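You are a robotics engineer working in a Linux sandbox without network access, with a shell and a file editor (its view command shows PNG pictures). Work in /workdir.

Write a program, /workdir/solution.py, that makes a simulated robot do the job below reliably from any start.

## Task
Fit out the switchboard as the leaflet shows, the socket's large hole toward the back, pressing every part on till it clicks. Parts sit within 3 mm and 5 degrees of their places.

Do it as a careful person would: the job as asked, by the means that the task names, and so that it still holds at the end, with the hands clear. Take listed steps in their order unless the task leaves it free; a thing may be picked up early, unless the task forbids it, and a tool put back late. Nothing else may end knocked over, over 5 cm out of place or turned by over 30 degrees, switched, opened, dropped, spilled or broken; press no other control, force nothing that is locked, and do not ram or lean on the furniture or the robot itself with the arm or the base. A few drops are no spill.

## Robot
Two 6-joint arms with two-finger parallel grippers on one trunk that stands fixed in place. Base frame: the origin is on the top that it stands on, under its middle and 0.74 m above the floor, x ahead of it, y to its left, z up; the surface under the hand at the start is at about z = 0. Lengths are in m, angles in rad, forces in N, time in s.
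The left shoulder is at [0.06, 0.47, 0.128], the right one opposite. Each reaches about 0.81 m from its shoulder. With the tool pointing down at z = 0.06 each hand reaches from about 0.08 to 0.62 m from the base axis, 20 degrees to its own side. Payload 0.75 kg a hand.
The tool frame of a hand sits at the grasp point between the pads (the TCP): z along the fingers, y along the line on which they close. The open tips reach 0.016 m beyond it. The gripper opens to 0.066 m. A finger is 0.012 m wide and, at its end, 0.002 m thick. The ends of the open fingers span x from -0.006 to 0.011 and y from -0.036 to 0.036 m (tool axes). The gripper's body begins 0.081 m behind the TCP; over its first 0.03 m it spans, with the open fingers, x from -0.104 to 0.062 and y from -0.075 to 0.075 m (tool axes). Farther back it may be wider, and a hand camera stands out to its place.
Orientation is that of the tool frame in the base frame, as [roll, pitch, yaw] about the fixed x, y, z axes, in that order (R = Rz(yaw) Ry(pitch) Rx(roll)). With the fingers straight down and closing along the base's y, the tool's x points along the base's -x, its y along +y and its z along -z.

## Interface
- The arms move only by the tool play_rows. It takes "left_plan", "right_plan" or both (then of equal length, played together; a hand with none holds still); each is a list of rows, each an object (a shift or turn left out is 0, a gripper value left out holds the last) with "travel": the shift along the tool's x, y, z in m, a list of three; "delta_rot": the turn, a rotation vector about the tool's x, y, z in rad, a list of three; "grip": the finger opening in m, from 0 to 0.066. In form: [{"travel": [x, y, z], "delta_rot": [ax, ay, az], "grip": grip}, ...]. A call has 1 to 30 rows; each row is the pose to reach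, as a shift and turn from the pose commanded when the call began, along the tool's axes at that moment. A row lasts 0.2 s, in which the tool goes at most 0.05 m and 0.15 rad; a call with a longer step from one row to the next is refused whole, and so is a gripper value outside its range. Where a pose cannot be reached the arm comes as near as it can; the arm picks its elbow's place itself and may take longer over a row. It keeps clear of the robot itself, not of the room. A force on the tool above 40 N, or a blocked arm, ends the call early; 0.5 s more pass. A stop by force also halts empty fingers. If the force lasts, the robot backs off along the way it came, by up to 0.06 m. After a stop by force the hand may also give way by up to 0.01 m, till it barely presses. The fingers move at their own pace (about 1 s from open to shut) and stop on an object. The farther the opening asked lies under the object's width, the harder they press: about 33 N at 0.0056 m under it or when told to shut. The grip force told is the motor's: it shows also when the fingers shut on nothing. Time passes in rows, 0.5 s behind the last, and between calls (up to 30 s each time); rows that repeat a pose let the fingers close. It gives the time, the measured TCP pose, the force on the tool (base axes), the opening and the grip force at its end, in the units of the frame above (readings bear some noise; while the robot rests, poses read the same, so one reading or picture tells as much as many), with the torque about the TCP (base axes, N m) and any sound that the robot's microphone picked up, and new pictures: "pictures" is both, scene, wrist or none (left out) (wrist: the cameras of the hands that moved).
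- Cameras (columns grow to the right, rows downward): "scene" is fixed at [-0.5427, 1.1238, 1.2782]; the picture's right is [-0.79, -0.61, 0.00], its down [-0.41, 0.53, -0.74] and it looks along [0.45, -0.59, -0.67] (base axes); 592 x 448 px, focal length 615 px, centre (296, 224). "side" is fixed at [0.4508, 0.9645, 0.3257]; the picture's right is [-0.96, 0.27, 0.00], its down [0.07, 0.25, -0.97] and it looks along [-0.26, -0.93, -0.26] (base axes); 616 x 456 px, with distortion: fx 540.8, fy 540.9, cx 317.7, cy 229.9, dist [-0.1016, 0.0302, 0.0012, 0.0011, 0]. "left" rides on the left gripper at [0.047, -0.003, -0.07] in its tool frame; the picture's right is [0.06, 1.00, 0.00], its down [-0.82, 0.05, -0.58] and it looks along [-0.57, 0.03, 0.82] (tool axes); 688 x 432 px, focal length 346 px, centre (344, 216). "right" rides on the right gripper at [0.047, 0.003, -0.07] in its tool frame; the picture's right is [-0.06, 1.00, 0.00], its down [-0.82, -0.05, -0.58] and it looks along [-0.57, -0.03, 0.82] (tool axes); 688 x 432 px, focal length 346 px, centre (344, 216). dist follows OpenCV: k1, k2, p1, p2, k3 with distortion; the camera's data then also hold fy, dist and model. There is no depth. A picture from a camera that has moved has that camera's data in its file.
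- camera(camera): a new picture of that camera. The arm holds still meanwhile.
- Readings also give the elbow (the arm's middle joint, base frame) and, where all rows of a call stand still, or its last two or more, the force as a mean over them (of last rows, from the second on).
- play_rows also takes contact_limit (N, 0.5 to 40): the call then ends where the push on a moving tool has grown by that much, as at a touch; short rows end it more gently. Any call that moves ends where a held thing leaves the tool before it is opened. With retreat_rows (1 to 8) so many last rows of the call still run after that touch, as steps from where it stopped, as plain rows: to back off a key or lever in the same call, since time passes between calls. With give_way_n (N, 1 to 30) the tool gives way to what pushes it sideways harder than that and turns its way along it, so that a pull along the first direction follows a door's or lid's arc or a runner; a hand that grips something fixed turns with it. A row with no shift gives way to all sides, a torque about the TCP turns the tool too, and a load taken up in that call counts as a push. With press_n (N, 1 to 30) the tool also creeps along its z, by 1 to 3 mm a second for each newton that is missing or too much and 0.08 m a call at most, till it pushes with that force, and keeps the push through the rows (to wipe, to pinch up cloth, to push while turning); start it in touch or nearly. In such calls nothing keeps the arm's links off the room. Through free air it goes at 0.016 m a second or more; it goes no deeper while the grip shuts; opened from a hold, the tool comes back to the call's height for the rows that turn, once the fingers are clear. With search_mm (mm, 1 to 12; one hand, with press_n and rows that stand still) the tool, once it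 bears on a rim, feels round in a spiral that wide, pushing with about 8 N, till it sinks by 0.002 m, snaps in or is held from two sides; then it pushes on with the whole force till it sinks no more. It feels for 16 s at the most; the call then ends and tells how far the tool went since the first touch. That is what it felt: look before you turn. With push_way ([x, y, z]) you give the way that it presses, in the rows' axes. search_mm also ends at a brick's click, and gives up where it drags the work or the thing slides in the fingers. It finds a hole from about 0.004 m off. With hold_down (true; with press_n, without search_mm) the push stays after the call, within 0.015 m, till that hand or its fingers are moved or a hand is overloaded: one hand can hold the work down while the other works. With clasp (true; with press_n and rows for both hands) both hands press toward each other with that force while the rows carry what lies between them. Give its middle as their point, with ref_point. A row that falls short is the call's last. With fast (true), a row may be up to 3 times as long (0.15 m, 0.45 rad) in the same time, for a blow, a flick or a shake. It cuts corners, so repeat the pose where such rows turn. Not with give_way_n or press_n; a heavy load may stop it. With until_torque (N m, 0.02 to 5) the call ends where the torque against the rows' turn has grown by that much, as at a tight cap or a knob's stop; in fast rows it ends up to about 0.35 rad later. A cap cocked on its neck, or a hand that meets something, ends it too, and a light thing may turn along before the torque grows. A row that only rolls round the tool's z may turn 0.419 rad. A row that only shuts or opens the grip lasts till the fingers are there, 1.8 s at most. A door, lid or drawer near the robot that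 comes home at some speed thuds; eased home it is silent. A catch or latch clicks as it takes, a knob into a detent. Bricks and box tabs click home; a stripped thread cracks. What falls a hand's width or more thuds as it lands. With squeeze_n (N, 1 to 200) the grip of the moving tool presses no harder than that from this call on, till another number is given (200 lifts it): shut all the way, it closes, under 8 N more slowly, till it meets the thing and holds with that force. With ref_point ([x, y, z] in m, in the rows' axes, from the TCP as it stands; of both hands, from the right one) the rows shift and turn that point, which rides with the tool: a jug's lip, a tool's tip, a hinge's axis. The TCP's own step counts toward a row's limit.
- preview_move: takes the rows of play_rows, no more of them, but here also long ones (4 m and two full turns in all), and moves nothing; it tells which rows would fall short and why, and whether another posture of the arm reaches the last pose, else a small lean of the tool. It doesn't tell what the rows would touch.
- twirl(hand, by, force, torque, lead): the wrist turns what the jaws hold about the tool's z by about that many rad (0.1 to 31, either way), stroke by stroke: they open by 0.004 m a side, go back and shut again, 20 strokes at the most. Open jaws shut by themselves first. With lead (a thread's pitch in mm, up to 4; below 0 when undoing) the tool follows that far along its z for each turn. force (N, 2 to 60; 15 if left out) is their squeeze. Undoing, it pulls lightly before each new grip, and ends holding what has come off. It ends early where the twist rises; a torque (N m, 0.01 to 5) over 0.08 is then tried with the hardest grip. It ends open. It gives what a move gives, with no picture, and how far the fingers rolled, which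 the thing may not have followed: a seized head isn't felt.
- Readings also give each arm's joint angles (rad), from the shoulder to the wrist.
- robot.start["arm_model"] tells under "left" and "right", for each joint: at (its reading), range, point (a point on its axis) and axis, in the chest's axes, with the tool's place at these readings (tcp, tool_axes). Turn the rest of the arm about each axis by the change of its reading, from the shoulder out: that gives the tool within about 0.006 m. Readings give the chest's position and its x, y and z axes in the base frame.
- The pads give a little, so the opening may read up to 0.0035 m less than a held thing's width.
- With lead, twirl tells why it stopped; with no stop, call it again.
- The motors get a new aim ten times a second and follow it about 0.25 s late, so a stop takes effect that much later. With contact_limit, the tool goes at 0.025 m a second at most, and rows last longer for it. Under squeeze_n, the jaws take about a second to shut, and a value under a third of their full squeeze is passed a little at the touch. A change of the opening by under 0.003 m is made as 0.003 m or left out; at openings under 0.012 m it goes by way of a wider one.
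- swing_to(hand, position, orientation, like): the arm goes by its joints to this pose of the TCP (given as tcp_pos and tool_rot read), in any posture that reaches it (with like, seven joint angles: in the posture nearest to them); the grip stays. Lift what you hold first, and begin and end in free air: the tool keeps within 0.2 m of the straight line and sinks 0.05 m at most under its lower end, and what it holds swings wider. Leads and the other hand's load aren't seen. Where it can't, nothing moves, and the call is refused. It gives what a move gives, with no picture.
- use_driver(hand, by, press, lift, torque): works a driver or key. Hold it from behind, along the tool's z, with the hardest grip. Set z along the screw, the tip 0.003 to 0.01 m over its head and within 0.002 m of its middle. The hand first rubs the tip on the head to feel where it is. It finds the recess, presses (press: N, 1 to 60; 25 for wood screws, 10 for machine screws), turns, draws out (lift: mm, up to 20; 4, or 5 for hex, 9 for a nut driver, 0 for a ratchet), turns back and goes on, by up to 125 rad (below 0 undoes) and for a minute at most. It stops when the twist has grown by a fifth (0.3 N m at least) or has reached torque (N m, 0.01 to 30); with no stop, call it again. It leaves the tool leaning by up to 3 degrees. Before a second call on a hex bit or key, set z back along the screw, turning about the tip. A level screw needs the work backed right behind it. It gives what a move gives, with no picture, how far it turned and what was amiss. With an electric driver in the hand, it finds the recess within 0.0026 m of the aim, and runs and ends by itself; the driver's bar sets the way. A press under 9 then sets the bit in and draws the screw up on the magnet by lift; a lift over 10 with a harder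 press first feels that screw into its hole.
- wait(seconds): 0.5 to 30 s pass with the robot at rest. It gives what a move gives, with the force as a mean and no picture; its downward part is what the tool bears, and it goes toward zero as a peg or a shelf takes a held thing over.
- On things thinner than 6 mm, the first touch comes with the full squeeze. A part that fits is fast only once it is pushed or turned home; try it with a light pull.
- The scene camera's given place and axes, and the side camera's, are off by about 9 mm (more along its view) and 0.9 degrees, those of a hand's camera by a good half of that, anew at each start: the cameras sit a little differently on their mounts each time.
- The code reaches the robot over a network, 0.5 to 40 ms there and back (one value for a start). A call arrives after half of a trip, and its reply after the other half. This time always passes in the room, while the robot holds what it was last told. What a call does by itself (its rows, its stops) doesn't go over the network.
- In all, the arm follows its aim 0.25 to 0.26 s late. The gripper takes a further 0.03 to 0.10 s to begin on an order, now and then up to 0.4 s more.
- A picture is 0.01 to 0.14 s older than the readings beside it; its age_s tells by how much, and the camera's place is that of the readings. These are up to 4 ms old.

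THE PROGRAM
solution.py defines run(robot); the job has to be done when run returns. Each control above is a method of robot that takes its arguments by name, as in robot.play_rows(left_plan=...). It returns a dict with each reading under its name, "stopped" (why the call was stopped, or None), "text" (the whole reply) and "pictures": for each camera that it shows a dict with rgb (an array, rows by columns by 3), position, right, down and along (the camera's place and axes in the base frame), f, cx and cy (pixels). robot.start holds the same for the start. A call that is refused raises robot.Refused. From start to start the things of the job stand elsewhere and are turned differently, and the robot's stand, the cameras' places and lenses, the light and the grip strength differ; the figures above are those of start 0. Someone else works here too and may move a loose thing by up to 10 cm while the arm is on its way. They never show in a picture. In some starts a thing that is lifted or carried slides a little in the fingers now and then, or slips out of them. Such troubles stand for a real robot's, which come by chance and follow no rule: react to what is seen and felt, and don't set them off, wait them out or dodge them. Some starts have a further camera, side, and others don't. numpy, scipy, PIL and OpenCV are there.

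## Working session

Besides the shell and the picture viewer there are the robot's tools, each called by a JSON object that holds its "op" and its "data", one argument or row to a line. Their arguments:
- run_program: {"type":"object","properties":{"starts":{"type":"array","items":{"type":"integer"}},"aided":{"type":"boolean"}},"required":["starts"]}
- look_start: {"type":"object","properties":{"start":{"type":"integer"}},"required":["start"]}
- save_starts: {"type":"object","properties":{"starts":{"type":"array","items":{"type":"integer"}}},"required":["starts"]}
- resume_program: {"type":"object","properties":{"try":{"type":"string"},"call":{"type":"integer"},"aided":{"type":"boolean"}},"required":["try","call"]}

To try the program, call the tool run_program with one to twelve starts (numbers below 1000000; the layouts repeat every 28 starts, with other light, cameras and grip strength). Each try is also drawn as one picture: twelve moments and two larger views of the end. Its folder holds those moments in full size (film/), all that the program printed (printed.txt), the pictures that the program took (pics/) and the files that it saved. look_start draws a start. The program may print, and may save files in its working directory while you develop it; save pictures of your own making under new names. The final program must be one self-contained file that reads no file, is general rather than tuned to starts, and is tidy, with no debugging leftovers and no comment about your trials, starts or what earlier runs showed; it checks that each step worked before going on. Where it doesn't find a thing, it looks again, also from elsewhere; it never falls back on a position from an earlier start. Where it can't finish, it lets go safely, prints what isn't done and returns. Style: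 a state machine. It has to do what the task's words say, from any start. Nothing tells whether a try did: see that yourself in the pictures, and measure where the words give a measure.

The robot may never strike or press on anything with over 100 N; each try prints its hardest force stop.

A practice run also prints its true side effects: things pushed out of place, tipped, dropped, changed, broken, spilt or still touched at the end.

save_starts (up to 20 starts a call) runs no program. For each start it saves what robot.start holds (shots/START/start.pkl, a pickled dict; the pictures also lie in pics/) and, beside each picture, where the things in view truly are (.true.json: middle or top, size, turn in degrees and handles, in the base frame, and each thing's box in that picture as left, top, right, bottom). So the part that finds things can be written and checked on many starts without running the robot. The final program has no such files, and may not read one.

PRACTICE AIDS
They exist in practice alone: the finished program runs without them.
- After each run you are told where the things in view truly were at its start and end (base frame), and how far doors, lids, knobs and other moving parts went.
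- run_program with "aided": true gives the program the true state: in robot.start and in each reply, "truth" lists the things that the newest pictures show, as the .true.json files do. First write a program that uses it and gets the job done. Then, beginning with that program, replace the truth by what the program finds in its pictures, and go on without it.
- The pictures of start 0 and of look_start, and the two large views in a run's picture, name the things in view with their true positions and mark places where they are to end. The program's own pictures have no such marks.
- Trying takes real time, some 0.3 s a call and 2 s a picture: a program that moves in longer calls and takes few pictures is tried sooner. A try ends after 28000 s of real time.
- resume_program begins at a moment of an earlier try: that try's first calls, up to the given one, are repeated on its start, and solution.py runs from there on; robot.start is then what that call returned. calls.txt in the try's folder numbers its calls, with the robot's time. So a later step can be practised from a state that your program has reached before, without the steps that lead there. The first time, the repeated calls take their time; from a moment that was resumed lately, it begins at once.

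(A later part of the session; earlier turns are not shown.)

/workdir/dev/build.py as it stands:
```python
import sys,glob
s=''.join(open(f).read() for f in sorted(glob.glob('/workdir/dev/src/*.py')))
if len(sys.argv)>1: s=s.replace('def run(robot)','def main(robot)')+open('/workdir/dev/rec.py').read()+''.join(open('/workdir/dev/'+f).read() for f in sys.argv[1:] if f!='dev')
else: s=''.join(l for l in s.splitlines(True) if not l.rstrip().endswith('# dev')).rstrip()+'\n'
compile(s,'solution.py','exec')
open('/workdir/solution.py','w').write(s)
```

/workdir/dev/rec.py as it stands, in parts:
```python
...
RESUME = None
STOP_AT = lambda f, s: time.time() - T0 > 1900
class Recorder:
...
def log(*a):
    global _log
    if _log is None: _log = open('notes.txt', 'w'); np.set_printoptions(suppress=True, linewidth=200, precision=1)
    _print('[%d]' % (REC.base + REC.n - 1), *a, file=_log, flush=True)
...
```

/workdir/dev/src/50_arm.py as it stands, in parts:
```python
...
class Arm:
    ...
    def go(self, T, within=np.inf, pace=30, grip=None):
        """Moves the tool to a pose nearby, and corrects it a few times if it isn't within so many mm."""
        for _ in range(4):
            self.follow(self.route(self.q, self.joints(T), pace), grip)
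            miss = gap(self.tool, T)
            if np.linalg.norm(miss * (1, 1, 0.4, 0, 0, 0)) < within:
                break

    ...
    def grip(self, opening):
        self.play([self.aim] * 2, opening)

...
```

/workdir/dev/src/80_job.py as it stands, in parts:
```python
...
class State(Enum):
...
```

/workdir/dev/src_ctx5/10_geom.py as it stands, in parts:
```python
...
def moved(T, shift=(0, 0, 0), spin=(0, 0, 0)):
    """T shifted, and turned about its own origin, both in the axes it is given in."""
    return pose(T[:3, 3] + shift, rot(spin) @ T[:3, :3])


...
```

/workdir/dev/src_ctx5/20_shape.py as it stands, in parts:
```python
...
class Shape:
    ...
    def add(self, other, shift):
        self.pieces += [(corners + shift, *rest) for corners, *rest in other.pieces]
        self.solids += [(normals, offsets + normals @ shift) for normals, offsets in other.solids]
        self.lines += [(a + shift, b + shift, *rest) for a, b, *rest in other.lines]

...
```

```bash
cd /workdir/dev; sed -i 's/time.time() - T0 > 1900/time.time() - T0 > 4200/' rec.py; cat > drop.py <<'E'
_cp = checkpoint; _dropped = set(); _rng = np.random.default_rng(int(time.time() * 1e3) % 100000 + os.getpid())
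def checkpoint(f, state):
    if state is State.INSERT and f.step not in _dropped:
        _dropped.add(f.step)
        if _rng.random() < 0.35:
            a = f.arm
            try:
                a.go(moved(a.tool, np.r_[_rng.normal(size=2) * 22, _rng.uniform(0, 12)]))
                a.grip(f.width + 4); a.grip(0); log('   FORCED DROP', f.part.kind, a.opening)
            except Trouble as e: log('   drop', e)
    _cp(f, state)
E
python3 build.py drop.py
```

```text
(no output)
```

{"op": "run_program", "data": {
  "starts": [14,16,17,18,19,22,24,26],
  "aided": true
}}

```text
start 14: the program ran to its end; ended at 2054 s after 1094 calls; force stops 0; side effects: none; picture: runs/023_start14/film.png
truly, at the start (base frame, m): switchboard box middle [0.293, 0.007, 0.019], turned -90.0 degrees; red main switch middle [0.253, 0.331, 0.02], turned -90.0 degrees; black fuse base middle [0.359, -0.288, 0.019], turned 1.0 degrees; orange neon indicator middle [0.253, 0.203, 0.02], turned -90.0 degrees; white switch module middle [0.253, -0.137, 0.02], turned -90.0 degrees; grey fan regulator middle [0.221, -0.343, 0.024], turned -134.0 degrees; three pin socket module middle [0.253, 0.267, 0.019], turned -90.0 degrees; white switch module middle [0.24, 0.408, 0.016], turned 71.0 degrees; white switch module middle [0.348, 0.155, 0.02], turned -90.0 degrees; white switch module middle [0.397, -0.145, 0.015], turned -22.0 degrees; green bell push middle [0.253, -0.188, 0.021], turned -90.0 degrees; china fuse carrier middle [0.253, 0.153, 0.017], turned -90.0 degrees; black regulator knob middle [0.187, -0.41, 0.008], turned 157.0 degrees; gold cover frame middle [0.35, 0.297, 0.011], turned -90.0 degrees; gold cover frame middle [0.357, -0.402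, 0.009], turned -28.0 degrees; right module board middle [0.303, -0.253, 0.003], turned -90.0 degrees
truly, at the end (base frame, m): switchboard box middle [0.293, 0.007, 0.019], turned -90.0 degrees; red main switch middle [0.331, 0.063, 0.038], turned -90.0 degrees; black fuse base middle [0.331, 0.041, 0.036], turned -90.0 degrees; orange neon indicator middle [0.331, 0.018, 0.038], turned -90.0 degrees; white switch module middle [0.331, -0.004, 0.037], turned -90.0 degrees; grey fan regulator middle [0.331, -0.038, 0.041], turned 90.0 degrees; three pin socket module middle [0.255, 0.052, 0.036], turned -90.0 degrees; white switch module middle [0.255, 0.018, 0.037], turned -90.0 degrees; white switch module middle [0.089, 0.046, 0.014], turned -89.0 degrees; white switch module middle [0.255, -0.004, 0.037], turned 90.0 degrees; green bell push middle [0.253, -0.188, 0.021], turned -90.0 degrees; china fuse carrier middle [0.253, 0.153, 0.017], turned -90.0 degrees; black regulator knob middle [0.187, -0.41, 0.008], turned 157.0 degrees; gold cover frame middle [0.35, 0.297, 0.011], turned -90.0 degrees; gold cover frame middle [0.357, -0.402, 0.009], turned -28.0 degrees; left module board middle [0.303, 0.267, 0.003], turned -90.0 degrees
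step 1: the main is not where it was seen
step 3: the neon does not enter
step 3: the neon does not enter
step 3: the neon does not enter
step 4: the switch has left the fingers
step 5: the regulator has left the fingers
step 8: the switch has left the fingers
step 8: no grip on the switch leads to its place
step 8: the switch is not where it was seen
step 8: the switch is not where it was seen
step 8: the switch is not where it was seen
step 8: the fingers did not close on the switch as they should
step 8: the switch does not lie as it seemed to
step 9: the switch does not lie as it seemed to
step 9: the switch is not where it was seen
step 9: the switch does not lie as it seemed to
step 9: the switch does not lie as it seemed to
step 9: the switch is not where it was seen
step 9: from near by, that is the knob
step 9: from near by, that is the knob
step 9: no switch is in sight
step 9: from near by, that is the knob
step 9: the switch is not where it was seen
step 9: the fingers did not close on the switch as they should
step 9: the fingers did not close on the switch as they should
step 9: the fingers did not close on the switch as they should
step 9: the fingers did not close on the switch as they should
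step 9: from near by, that is the knob
step 9: the knob is not where it was seen
step 9: no switch is in sight
step 9: no grip on the switch leads to its place
step 9: from near by, that is the knob
not done: switch, bell, knob, carrier, frame, frame

start 16: the program ran to its end; ended at 2801 s after 1380 calls; force stops 0; side effects: none; picture: runs/023_start16/film.png
truly, at the start (base frame, m): switchboard box middle [0.293, 0.007, 0.019], turned -90.0 degrees; red main switch middle [0.273, 0.327, 0.017], turned 101.0 degrees; black fuse base middle [0.253, -0.239, 0.019], turned -90.0 degrees; orange neon indicator middle [0.253, 0.203, 0.02], turned -90.0 degrees; white switch module middle [0.253, -0.137, 0.02], turned -90.0 degrees; grey fan regulator middle [0.25, -0.416, 0.018], turned -15.0 degrees; three pin socket module middle [0.253, 0.267, 0.019], turned -90.0 degrees; white switch module middle [0.233, 0.391, 0.017], turned -100.0 degrees; white switch module middle [0.348, 0.155, 0.02], turned -90.0 degrees; white switch module middle [0.4, -0.173, 0.015], turned -29.0 degrees; green bell push middle [0.402, -0.232, 0.015], turned -26.0 degrees; china fuse carrier middle [0.253, 0.153, 0.017], turned -90.0 degrees; black regulator knob middle [0.171, -0.403, 0.008], turned -81.0 degrees; gold cover frame middle [0.35, 0.297, 0.011], turned -90.0 degrees; gold cover frame middle [0.399, -0.34, 0.01], turned 0.0 degrees; right module board middle [0.303, -0.253, 0.003], turned -90.0 degrees
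truly, at the end (base frame, m): switchboard box middle [0.294, 0.009, 0.019], turned -89.0 degrees; red main switch middle [0.332, 0.065, 0.038], turned -89.0 degrees; black fuse base middle [0.332, 0.043, 0.037], turned 91.0 degrees; orange neon indicator middle [0.332, 0.02, 0.037], turned 91.0 degrees; white switch module middle [0.332, -0.026, 0.043], turned 91.0 degrees; grey fan regulator middle [0.168, -0.17, 0.018], turned 149.0 degrees; three pin socket module middle [0.253, 0.267, 0.019], turned -90.0 degrees; white switch module middle [0.233, 0.391, 0.017], turned -100.0 degrees; white switch module middle [0.333, -0.002, 0.037], turned -89.0 degrees; white switch module middle [0.4, -0.172, 0.015], turned -29.0 degrees; green bell push middle [0.402, -0.232, 0.015], turned -27.0 degrees; china fuse carrier middle [0.253, 0.153, 0.017], turned -90.0 degrees; black regulator knob middle [0.171, -0.403, 0.008], turned -81.0 degrees; gold cover frame middle [0.35, 0.297, 0.011], turned -90.0 degrees; gold cover frame middle [0.4, -0.34, 0.01], turned 0.0 degrees; left module board middle [0.303, 0.267, 0.003], turned -90.0 degrees
step 2: the base has left the fingers
step 4: the switch has left the fingers
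step 4: no grip on the switch leads to its place
step 4: the switch is not where it was seen
step 4: the switch is not where it was seen
step 4: no grip on the switch leads to its place
step 4: no grip on the switch leads to its place
step 5: the regulator does not enter
step 5: the regulator does not enter
step 5: the regulator does not enter
step 5: the regulator does not enter
step 5: the right arm was stopped
step 5: the regulator does not enter
step 5: the regulator does not enter
step 5: the regulator does not enter
step 5: the regulator does not enter
step 5: the regulator does not enter
step 5: the regulator does not enter
step 5: the right arm was stopped
step 5: the regulator does not enter
step 5: the regulator does not enter
not done: regulator, socket, switch, switch, switch, bell, knob, carrier, frame, frame

start 17: the program ran to its end; ended at 1770 s after 851 calls; force stops 0; side effects: none; picture: runs/023_start17/film.png
truly, at the start (base frame, m): switchboard box middle [0.297, 0.016, 0.019], turned -90.0 degrees; red main switch middle [0.231, 0.346, 0.017], turned -39.0 degrees; black fuse base middle [0.256, -0.23, 0.019], turned -90.0 degrees; orange neon indicator middle [0.258, 0.212, 0.02], turned -90.0 degrees; white switch module middle [0.257, -0.128, 0.02], turned -90.0 degrees; grey fan regulator middle [0.106, -0.266, 0.018], turned 91.0 degrees; three pin socket module middle [0.289, 0.352, 0.019], turned -96.0 degrees; white switch module middle [0.284, 0.409, 0.017], turned -93.0 degrees; white switch module middle [0.353, 0.164, 0.02], turned -90.0 degrees; white switch module middle [0.352, -0.132, 0.02], turned -90.0 degrees; green bell push middle [0.257, -0.179, 0.021], turned -90.0 degrees; china fuse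 carrier middle [0.258, 0.162, 0.017], turned -90.0 degrees; black regulator knob middle [0.126, -0.352, 0.008], turned -162.0 degrees; gold cover frame middle [0.355, 0.306, 0.011], turned -90.0 degrees; gold cover frame middle [0.353, -0.274, 0.011], turned -90.0 degrees; left module board middle [0.308, 0.276, 0.003], turned -90.0 degrees
truly, at the end (base frame, m): switchboard box middle [0.297, 0.016, 0.019], turned -90.0 degrees; red main switch middle [0.336, 0.072, 0.038], turned 90.0 degrees; black fuse base middle [0.336, 0.049, 0.036], turned 90.0 degrees; orange neon indicator middle [0.335, 0.027, 0.038], turned 90.0 degrees; white switch module middle [0.257, -0.128, 0.02], turned -90.0 degrees; grey fan regulator middle [0.335, -0.03, 0.041], turned 90.0 degrees; three pin socket module middle [0.26, 0.061, 0.036], turned -90.0 degrees; white switch module middle [0.193, -0.112, 0.011], turned -15.0 degrees; white switch module middle [0.353, 0.164, 0.02], turned -90.0 degrees; white switch module middle [0.335, 0.004, 0.038], turned -90.0 degrees; green bell push middle [0.257, -0.179, 0.021], turned -90.0 degrees; china fuse carrier middle [0.258, 0.162, 0.017], turned -90.0 degrees; black regulator knob middle [0.126, -0.352, 0.008], turned -162.0 degrees; gold cover frame middle [0.355, 0.306, 0.011], turned -90.0 degrees; gold cover frame middle [0.353, -0.274, 0.011], turned -90.0 degrees; left module board middle [0.308, 0.276, 0.003], turned -90.0 degrees
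step 1: the main has left the fingers
step 2: the base is not where it was seen
step 5: the regulator has left the fingers
step 7: the switch has left the fingers
step 7: the switch is not where it was seen
step 7: the switch is not where it was seen
step 7: the switch is not where it was seen
step 7: the fingers did not close on the switch as they should
step 7: the switch is not where it was seen
step 7: the switch is not where it was seen
step 7: the switch is not where it was seen
step 7: the switch is not where it was seen
step 7: the switch is not where it was seen
step 7: the switch is not where it was seen
step 7: the fingers did not close on the switch as they should
step 7: the switch is not where it was seen
step 7: the switch is not where it was seen
step 7: the switch is not where it was seen
step 7: the fingers did not close on the switch as they should
step 7: the switch is not where it was seen
step 7: the switch is not where it was seen
step 7: the switch is not where it was seen
step 7: the fingers did not close on the switch as they should
step 7: the switch is not where it was seen
step 7: the fingers did not close on the switch as they should
step 7: the fingers did not close on the switch as they should
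not done: switch, switch, switch, bell, knob, carrier, frame, frame

start 18: the program ran to its end; ended at 1268 s after 714 calls; force stops 0; side effects: none; picture: runs/023_start18/film.png
truly, at the start (base frame, m): switchboard box middle [0.293, 0.007, 0.019], turned -90.0 degrees; red main switch middle [0.253, 0.331, 0.02], turned -90.0 degrees; black fuse base middle [0.253, -0.239, 0.019], turned -90.0 degrees; orange neon indicator middle [0.253, 0.203, 0.02], turned -90.0 degrees; white switch module middle [0.253, -0.137, 0.02], turned -90.0 degrees; grey fan regulator middle [0.185, -0.374, 0.018], turned 45.0 degrees; three pin socket module middle [0.253, 0.267, 0.019], turned -90.0 degrees; white switch module middle [0.253, 0.383, 0.02], turned -90.0 degrees; white switch module middle [0.348, 0.155, 0.02], turned -90.0 degrees; white switch module middle [0.404, -0.145, 0.014], turned -13.0 degrees; green bell push middle [0.253, -0.188, 0.021], turned -90.0 degrees; china fuse carrier middle [0.203, 0.393, 0.008], turned 177.0 degrees; black regulator knob middle [0.13, -0.268, 0.008], turned 138.0 degrees; gold cover frame middle [0.379, 0.389, 0.01], turned 16.0 degrees; gold cover frame middle [0.35, -0.283, 0.011], turned -90.0 degrees; left module board middle [0.303, 0.267, 0.003], turned -90.0 degrees
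truly, at the end (base frame, m): switchboard box middle [0.293, 0.007, 0.019], turned -90.0 degrees; red main switch middle [0.331, 0.063, 0.038], turned 90.0 degrees; black fuse base middle [0.331, 0.041, 0.036], turned -90.0 degrees; orange neon indicator middle [0.331, 0.018, 0.037], turned -90.0 degrees; white switch module middle [0.331, -0.004, 0.037], turned 90.0 degrees; grey fan regulator middle [0.331, -0.038, 0.041], turned -90.0 degrees; three pin socket module middle [0.255, 0.052, 0.036], turned -90.0 degrees; white switch module middle [0.255, 0.018, 0.038], turned -90.0 degrees; white switch module middle [0.255, -0.004, 0.037], turned -90.0 degrees; white switch module middle [0.255, -0.027, 0.037], turned -90.0 degrees; green bell push middle [0.255, -0.049, 0.038], turned -90.0 degrees; china fuse carrier middle [0.331, 0.04, 0.052], turned 90.0 degrees; black regulator knob middle [0.331, -0.038, 0.056], turned -30.0 degrees; gold cover frame middle [0.255, 0.007, 0.043], turned 90.0 degrees; gold cover frame middle [0.331, 0.007, 0.043], turned -90.0 degrees; left module board middle [0.305, 0.267, 0.003], turned -91.0 degrees
step 1: the main has left the fingers
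step 2: the base has left the fingers
step 14: the frame has left the fingers
the switchboard is fitted out

start 19: the program ran to its end; ended at 1836 s after 995 calls; force stops 0; side effects: none; picture: runs/023_start19/film.png
truly, at the start (base frame, m): switchboard box middle [0.293, 0.007, 0.019], turned -90.0 degrees; red main switch middle [0.313, 0.417, 0.014], turned 123.0 degrees; black fuse base middle [0.253, -0.239, 0.019], turned -90.0 degrees; orange neon indicator middle [0.253, 0.203, 0.02], turned -90.0 degrees; white switch module middle [0.253, -0.137, 0.02], turned -90.0 degrees; grey fan regulator middle [0.262, -0.346, 0.024], turned 78.0 degrees; three pin socket module middle [0.253, 0.267, 0.019], turned -90.0 degrees; white switch module middle [0.236, 0.393, 0.017], turned 1.0 degrees; white switch module middle [0.348, 0.155, 0.02], turned -90.0 degrees; white switch module middle [0.395, -0.175, 0.014], turned 0.0 degrees; green bell push middle [0.253, -0.188, 0.021], turned -90.0 degrees; china fuse carrier middle [0.253, 0.153, 0.017], turned -90.0 degrees; black regulator knob middle [0.153, -0.312, 0.008], turned -134.0 degrees; gold cover frame middle [0.35, 0.297, 0.011], turned -90.0 degrees; gold cover frame middle [0.39, -0.339, 0.01], turned -80.0 degrees; right module board middle [0.303, -0.253, 0.003], turned -90.0 degrees
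truly, at the end (base frame, m): switchboard box middle [0.293, 0.007, 0.019], turned -90.0 degrees; red main switch middle [0.331, 0.063, 0.037], turned 90.0 degrees; black fuse base middle [0.331, 0.041, 0.036], turned 90.0 degrees; orange neon indicator middle [0.331, 0.018, 0.037], turned 90.0 degrees; white switch module middle [0.331, -0.004, 0.037], turned 90.0 degrees; grey fan regulator middle [0.331, -0.038, 0.041], turned 90.0 degrees; three pin socket module middle [0.255, 0.052, 0.036], turned -90.0 degrees; white switch module middle [0.255, 0.018, 0.037], turned 90.0 degrees; white switch module middle [0.255, -0.004, 0.037], turned -90.0 degrees; white switch module middle [0.255, -0.027, 0.037], turned -90.0 degrees; green bell push middle [0.255, -0.049, 0.038], turned -90.0 degrees; china fuse carrier middle [0.331, 0.041, 0.051], turned 90.0 degrees; black regulator knob middle [0.331, -0.038, 0.056], turned 99.0 degrees; gold cover frame middle [0.268, -0.018, 0.051], turned -94.0 degrees; gold cover frame middle [0.331, 0.007, 0.043], turned -90.0 degrees; left module board middle [0.303, 0.267, 0.003], turned -90.0 degrees
step 3: the neon has left the fingers
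step 5: the regulator has left the fingers
step 7: the switch has left the fingers
step 8: the switch has left the fingers
step 14: the frame has left the fingers
step 14: no grip on the frame leads to its place
step 14: no grip on the frame leads to its place
step 14: no grip on the frame leads to its place
step 14: no grip on the frame leads to its place
step 14: no frame is in sight
step 14: no grip on the frame leads to its place
step 14: no grip on the frame leads to its place
step 14: no grip on the frame leads to its place
step 14: no grip on the frame leads to its place
step 14: no frame is in sight
step 14: no grip on the frame leads to its place
step 14: no grip on the frame leads to its place
step 14: no grip on the frame leads to its place
step 14: no grip on the frame leads to its place
step 14: no frame is in sight
not done: frame

start 22: the program ran to its end; ended at 1283 s after 753 calls; force stops 0; side effects: none; picture: runs/023_start22/film.png
truly, at the start (base frame, m): switchboard box middle [0.293, -0.043, 0.019], turned -90.0 degrees; red main switch middle [0.253, 0.281, 0.02], turned -90.0 degrees; black fuse base middle [0.253, -0.289, 0.019], turned -90.0 degrees; orange neon indicator middle [0.253, 0.153, 0.02], turned -90.0 degrees; white switch module middle [0.253, -0.187, 0.02], turned -90.0 degrees; grey fan regulator middle [0.226, -0.381, 0.024], turned -66.0 degrees; three pin socket module middle [0.253, 0.217, 0.019], turned -90.0 degrees; white switch module middle [0.226, 0.359, 0.015], turned 107.0 degrees; white switch module middle [0.348, 0.105, 0.02], turned -90.0 degrees; white switch module middle [0.405, -0.169, 0.012], turned -7.0 degrees; green bell push middle [0.253, -0.238, 0.021], turned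 -90.0 degrees; china fuse carrier middle [0.253, 0.103, 0.017], turned -90.0 degrees; black regulator knob middle [0.241, -0.446, 0.011], turned -109.0 degrees; gold cover frame middle [0.35, 0.247, 0.011], turned -90.0 degrees; gold cover frame middle [0.372, -0.429, 0.009], turned 179.0 degrees; switchboard leaflet middle [0.572, 0.029, 0.133], turned -85.0 degrees
truly, at the end (base frame, m): switchboard box middle [0.293, -0.043, 0.019], turned -90.0 degrees; red main switch middle [0.331, 0.013, 0.037], turned 90.0 degrees; black fuse base middle [0.331, -0.009, 0.036], turned 90.0 degrees; orange neon indicator middle [0.331, -0.032, 0.037], turned 90.0 degrees; white switch module middle [0.255, -0.077, 0.037], turned -90.0 degrees; grey fan regulator middle [0.331, -0.088, 0.041], turned -90.0 degrees; three pin socket module middle [0.255, 0.002, 0.036], turned -90.0 degrees; white switch module middle [0.255, -0.032, 0.037], turned 90.0 degrees; white switch module middle [0.255, -0.054, 0.037], turned -90.0 degrees; white switch module middle [0.331, -0.054, 0.037], turned 90.0 degrees; green bell push middle [0.255, -0.099, 0.038], turned -90.0 degrees; china fuse carrier middle [0.331, -0.009, 0.052], turned -90.0 degrees; black regulator knob middle [0.331, -0.088, 0.056], turned 64.0 degrees; gold cover frame middle [0.255, -0.043, 0.043], turned 90.0 degrees; gold cover frame middle [0.331, -0.043, 0.043], turned -90.0 degrees; right module board middle [0.303, -0.303, 0.003], turned -90.0 degrees
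step 1: the main does not lie as it seemed to
step 1: the main is not where it was seen
step 5: the regulator has left the fingers
step 7: the switch has left the fingers
step 9: the switch has left the fingers
step 12: the carrier does not enter
the switchboard is fitted out

start 24: the program ran to its end; ended at 1507 s after 626 calls; force stops 0; side effects: none; picture: runs/023_start24/film.png
truly, at the start (base frame, m): switchboard box middle [0.293, 0.007, 0.019], turned -90.0 degrees; red main switch middle [0.253, 0.331, 0.02], turned -90.0 degrees; black fuse base middle [0.253, -0.239, 0.019], turned -90.0 degrees; orange neon indicator middle [0.253, 0.203, 0.02], turned -90.0 degrees; white switch module middle [0.253, -0.137, 0.02], turned -90.0 degrees; grey fan regulator middle [0.201, -0.293, 0.021], turned -106.0 degrees; three pin socket module middle [0.253, 0.267, 0.019], turned -90.0 degrees; white switch module middle [0.253, 0.383, 0.02], turned -90.0 degrees; white switch module middle [0.348, 0.155, 0.02], turned -90.0 degrees; white switch module middle [0.386, -0.149, 0.017], turned 108.0 degrees; green bell push middle [0.253, -0.188, 0.021], turned -90.0 degrees; china fuse carrier middle [0.253, 0.153, 0.017], turned -90.0 degrees; black regulator knob middle [0.164, -0.39, 0.008], turned 171.0 degrees; gold cover frame middle [0.382, 0.4, 0.008], turned 156.0 degrees; gold cover frame middle [0.37, -0.347, 0.011], turned 0.0 degrees; right module board middle [0.303, -0.253, 0.003], turned -90.0 degrees
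truly, at the end (base frame, m): switchboard box middle [0.293, 0.007, 0.019], turned -90.0 degrees; red main switch middle [0.331, 0.063, 0.037], turned 90.0 degrees; black fuse base middle [0.331, 0.041, 0.036], turned 90.0 degrees; orange neon indicator middle [0.331, 0.018, 0.037], turned 90.0 degrees; white switch module middle [0.331, -0.004, 0.037], turned -90.0 degrees; grey fan regulator middle [0.394, -0.051, 0.022], turned 82.0 degrees; three pin socket module middle [0.253, 0.267, 0.019], turned -90.0 degrees; white switch module middle [0.253, 0.383, 0.02], turned -90.0 degrees; white switch module middle [0.348, 0.155, 0.02], turned -90.0 degrees; white switch module middle [0.386, -0.149, 0.017], turned 108.0 degrees; green bell push middle [0.253, -0.188, 0.021], turned -90.0 degrees; china fuse carrier middle [0.252, 0.172, 0.014], turned -88.0 degrees; black regulator knob middle [0.164, -0.39, 0.008], turned 171.0 degrees; gold cover frame middle [0.382, 0.4, 0.008], turned 156.0 degrees; gold cover frame middle [0.37, -0.347, 0.011], turned 0.0 degrees; left module board middle [0.303, 0.267, 0.003], turned -90.0 degrees
step 3: the neon has left the fingers
step 4: the switch has left the fingers
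step 4: no grip on the switch leads to its place
step 4: the switch is not where it was seen
step 4: the switch is not where it was seen
step 4: the switch is not where it was seen
step 4: no grip on the switch leads to its place
step 4: the switch is not where it was seen
step 4: the switch is not where it was seen
step 5: the regulator has left the fingers
step 5: the regulator is not where it was seen
step 5: the regulator is not where it was seen
step 5: no grip on the regulator leads to its place
step 5: no grip on the regulator leads to its place
step 5: no grip on the regulator leads to its place
step 5: no grip on the regulator leads to its place
step 5: no regulator is in sight
step 5: no grip on the regulator leads to its place
step 5: no grip on the regulator leads to its place
step 5: from near by, that is the switch
step 5: no grip on the regulator leads to its place
step 5: no grip on the regulator leads to its place
step 5: no regulator is in sight
step 5: from near by, that is the switch
step 5: from near by, that is the switch
step 5: from near by, that is the switch
step 5: from near by, that is the switch
step 5: from near by, that is the switch
not done: regulator, socket, switch, switch, switch, bell, knob, carrier, frame, frame

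start 26: the program ran to its end; ended at 2090 s after 1002 calls; force stops 0; side effects: none; picture: runs/023_start26/film.png
truly, at the start (base frame, m): switchboard box middle [0.293, 0.007, 0.019], turned -90.0 degrees; red main switch middle [0.244, 0.332, 0.017], turned 57.0 degrees; black fuse base middle [0.253, -0.239, 0.019], turned -90.0 degrees; orange neon indicator middle [0.253, 0.203, 0.02], turned -90.0 degrees; white switch module middle [0.253, -0.137, 0.02], turned -90.0 degrees; grey fan regulator middle [0.136, -0.267, 0.018], turned -145.0 degrees; three pin socket module middle [0.253, 0.267, 0.019], turned -90.0 degrees; white switch module middle [0.206, 0.414, 0.011], turned -30.0 degrees; white switch module middle [0.348, 0.155, 0.02], turned -90.0 degrees; white switch module middle [0.384, -0.146, 0.017], turned 149.0 degrees; green bell push middle [0.253, -0.188, 0.021], turned -90.0 degrees; china fuse carrier middle [0.293, 0.416, 0.011], turned 90.0 degrees; black regulator knob middle [0.292, -0.421, 0.008], turned -32.0 degrees; gold cover frame middle [0.35, 0.297, 0.011], turned -90.0 degrees; gold cover frame middle [0.4, -0.365, 0.01], turned -54.0 degrees; left module board middle [0.303, 0.267, 0.003], turned -90.0 degrees
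truly, at the end (base frame, m): switchboard box middle [0.291, 0.004, 0.019], turned -91.0 degrees; red main switch middle [0.331, 0.059, 0.037], turned 89.0 degrees; black fuse base middle [0.33, 0.037, 0.036], turned 89.0 degrees; orange neon indicator middle [0.33, 0.014, 0.038], turned 89.0 degrees; white switch module middle [0.253, -0.029, 0.037], turned -91.0 degrees; grey fan regulator middle [0.35, -0.27, 0.024], turned -60.0 degrees; three pin socket module middle [0.254, 0.05, 0.036], turned -91.0 degrees; white switch module middle [0.254, 0.016, 0.037], turned 88.0 degrees; white switch module middle [0.253, -0.007, 0.038], turned -91.0 degrees; white switch module middle [-0.01, 0.085, 0.011], turned 44.0 degrees; green bell push middle [0.252, -0.052, 0.038], turned -91.0 degrees; china fuse carrier middle [0.293, 0.416, 0.011], turned 90.0 degrees; black regulator knob middle [0.324, -0.051, 0.036], turned 117.0 degrees; gold cover frame middle [0.35, 0.297, 0.011], turned -90.0 degrees; gold cover frame middle [0.401, -0.365, 0.01], turned -54.0 degrees; left module board middle [0.303, 0.267, 0.003], turned -90.0 degrees
step 4: the switch has left the fingers
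step 5: the regulator has left the fingers
step 6: the socket has left the fingers
step 7: the switch has left the fingers
step 9: the switch has left the fingers
step 9: the fingers did not close on the switch as they should
step 9: the switch is not where it was seen
step 9: the fingers did not close on the switch as they should
step 9: the fingers did not close on the switch as they should
step 11: the knob has left the fingers
step 11: the knob is not where it was seen
step 11: the fingers did not close on the knob as they should
step 11: the knob does not lie as it seemed to
step 11: the fingers did not close on the knob as they should
step 11: the knob is not where it was seen
step 11: no grip on the knob leads to its place
step 11: no grip on the knob leads to its place
step 11: no grip on the knob leads to its place
step 11: no grip on the knob leads to its place
step 11: the switch is not where it was seen
step 11: no knob is in sight
step 11: no grip on the knob leads to its place
step 11: no grip on the knob leads to its place
step 11: no grip on the knob leads to its place
step 11: no grip on the knob leads to its place
step 11: from near by, that is the carrier
step 11: the carrier is not where it was seen
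step 11: from near by, that is the carrier
step 11: from near by, that is the carrier
step 11: from near by, that is the carrier
step 11: no knob is in sight
not done: knob, carrier, frame, frame
```

```bash
cd /workdir; ls; ls runs | tail -30; wc -l dev/src/*
```

```text
dev
pics
runs
shots
show.py
show2.py
solution.py
start0
018_start1
018_start10
018_start15
018_start21
018_start4
018_start8
019_start1
019_start10
019_start11
019_start12
019_start13
019_start15
019_start21
019_start4
019_start5
019_start6
019_start8
019_start9
020_start0
020_start1
021_start0
022_start0
023_start14
023_start16
023_start17
023_start18
023_start19
023_start22
023_start24
023_start26
   97 dev/src/10_geom.py
  100 dev/src/20_shape.py
   61 dev/src/25_parts.py
  268 dev/src/30_view.py
  208 dev/src/35_search.py
  119 dev/src/40_model.py
  206 dev/src/50_arm.py
  155 dev/src/60_bench.py
  135 dev/src/70_plan.py
  577 dev/src/80_job.py
 1926 total
```

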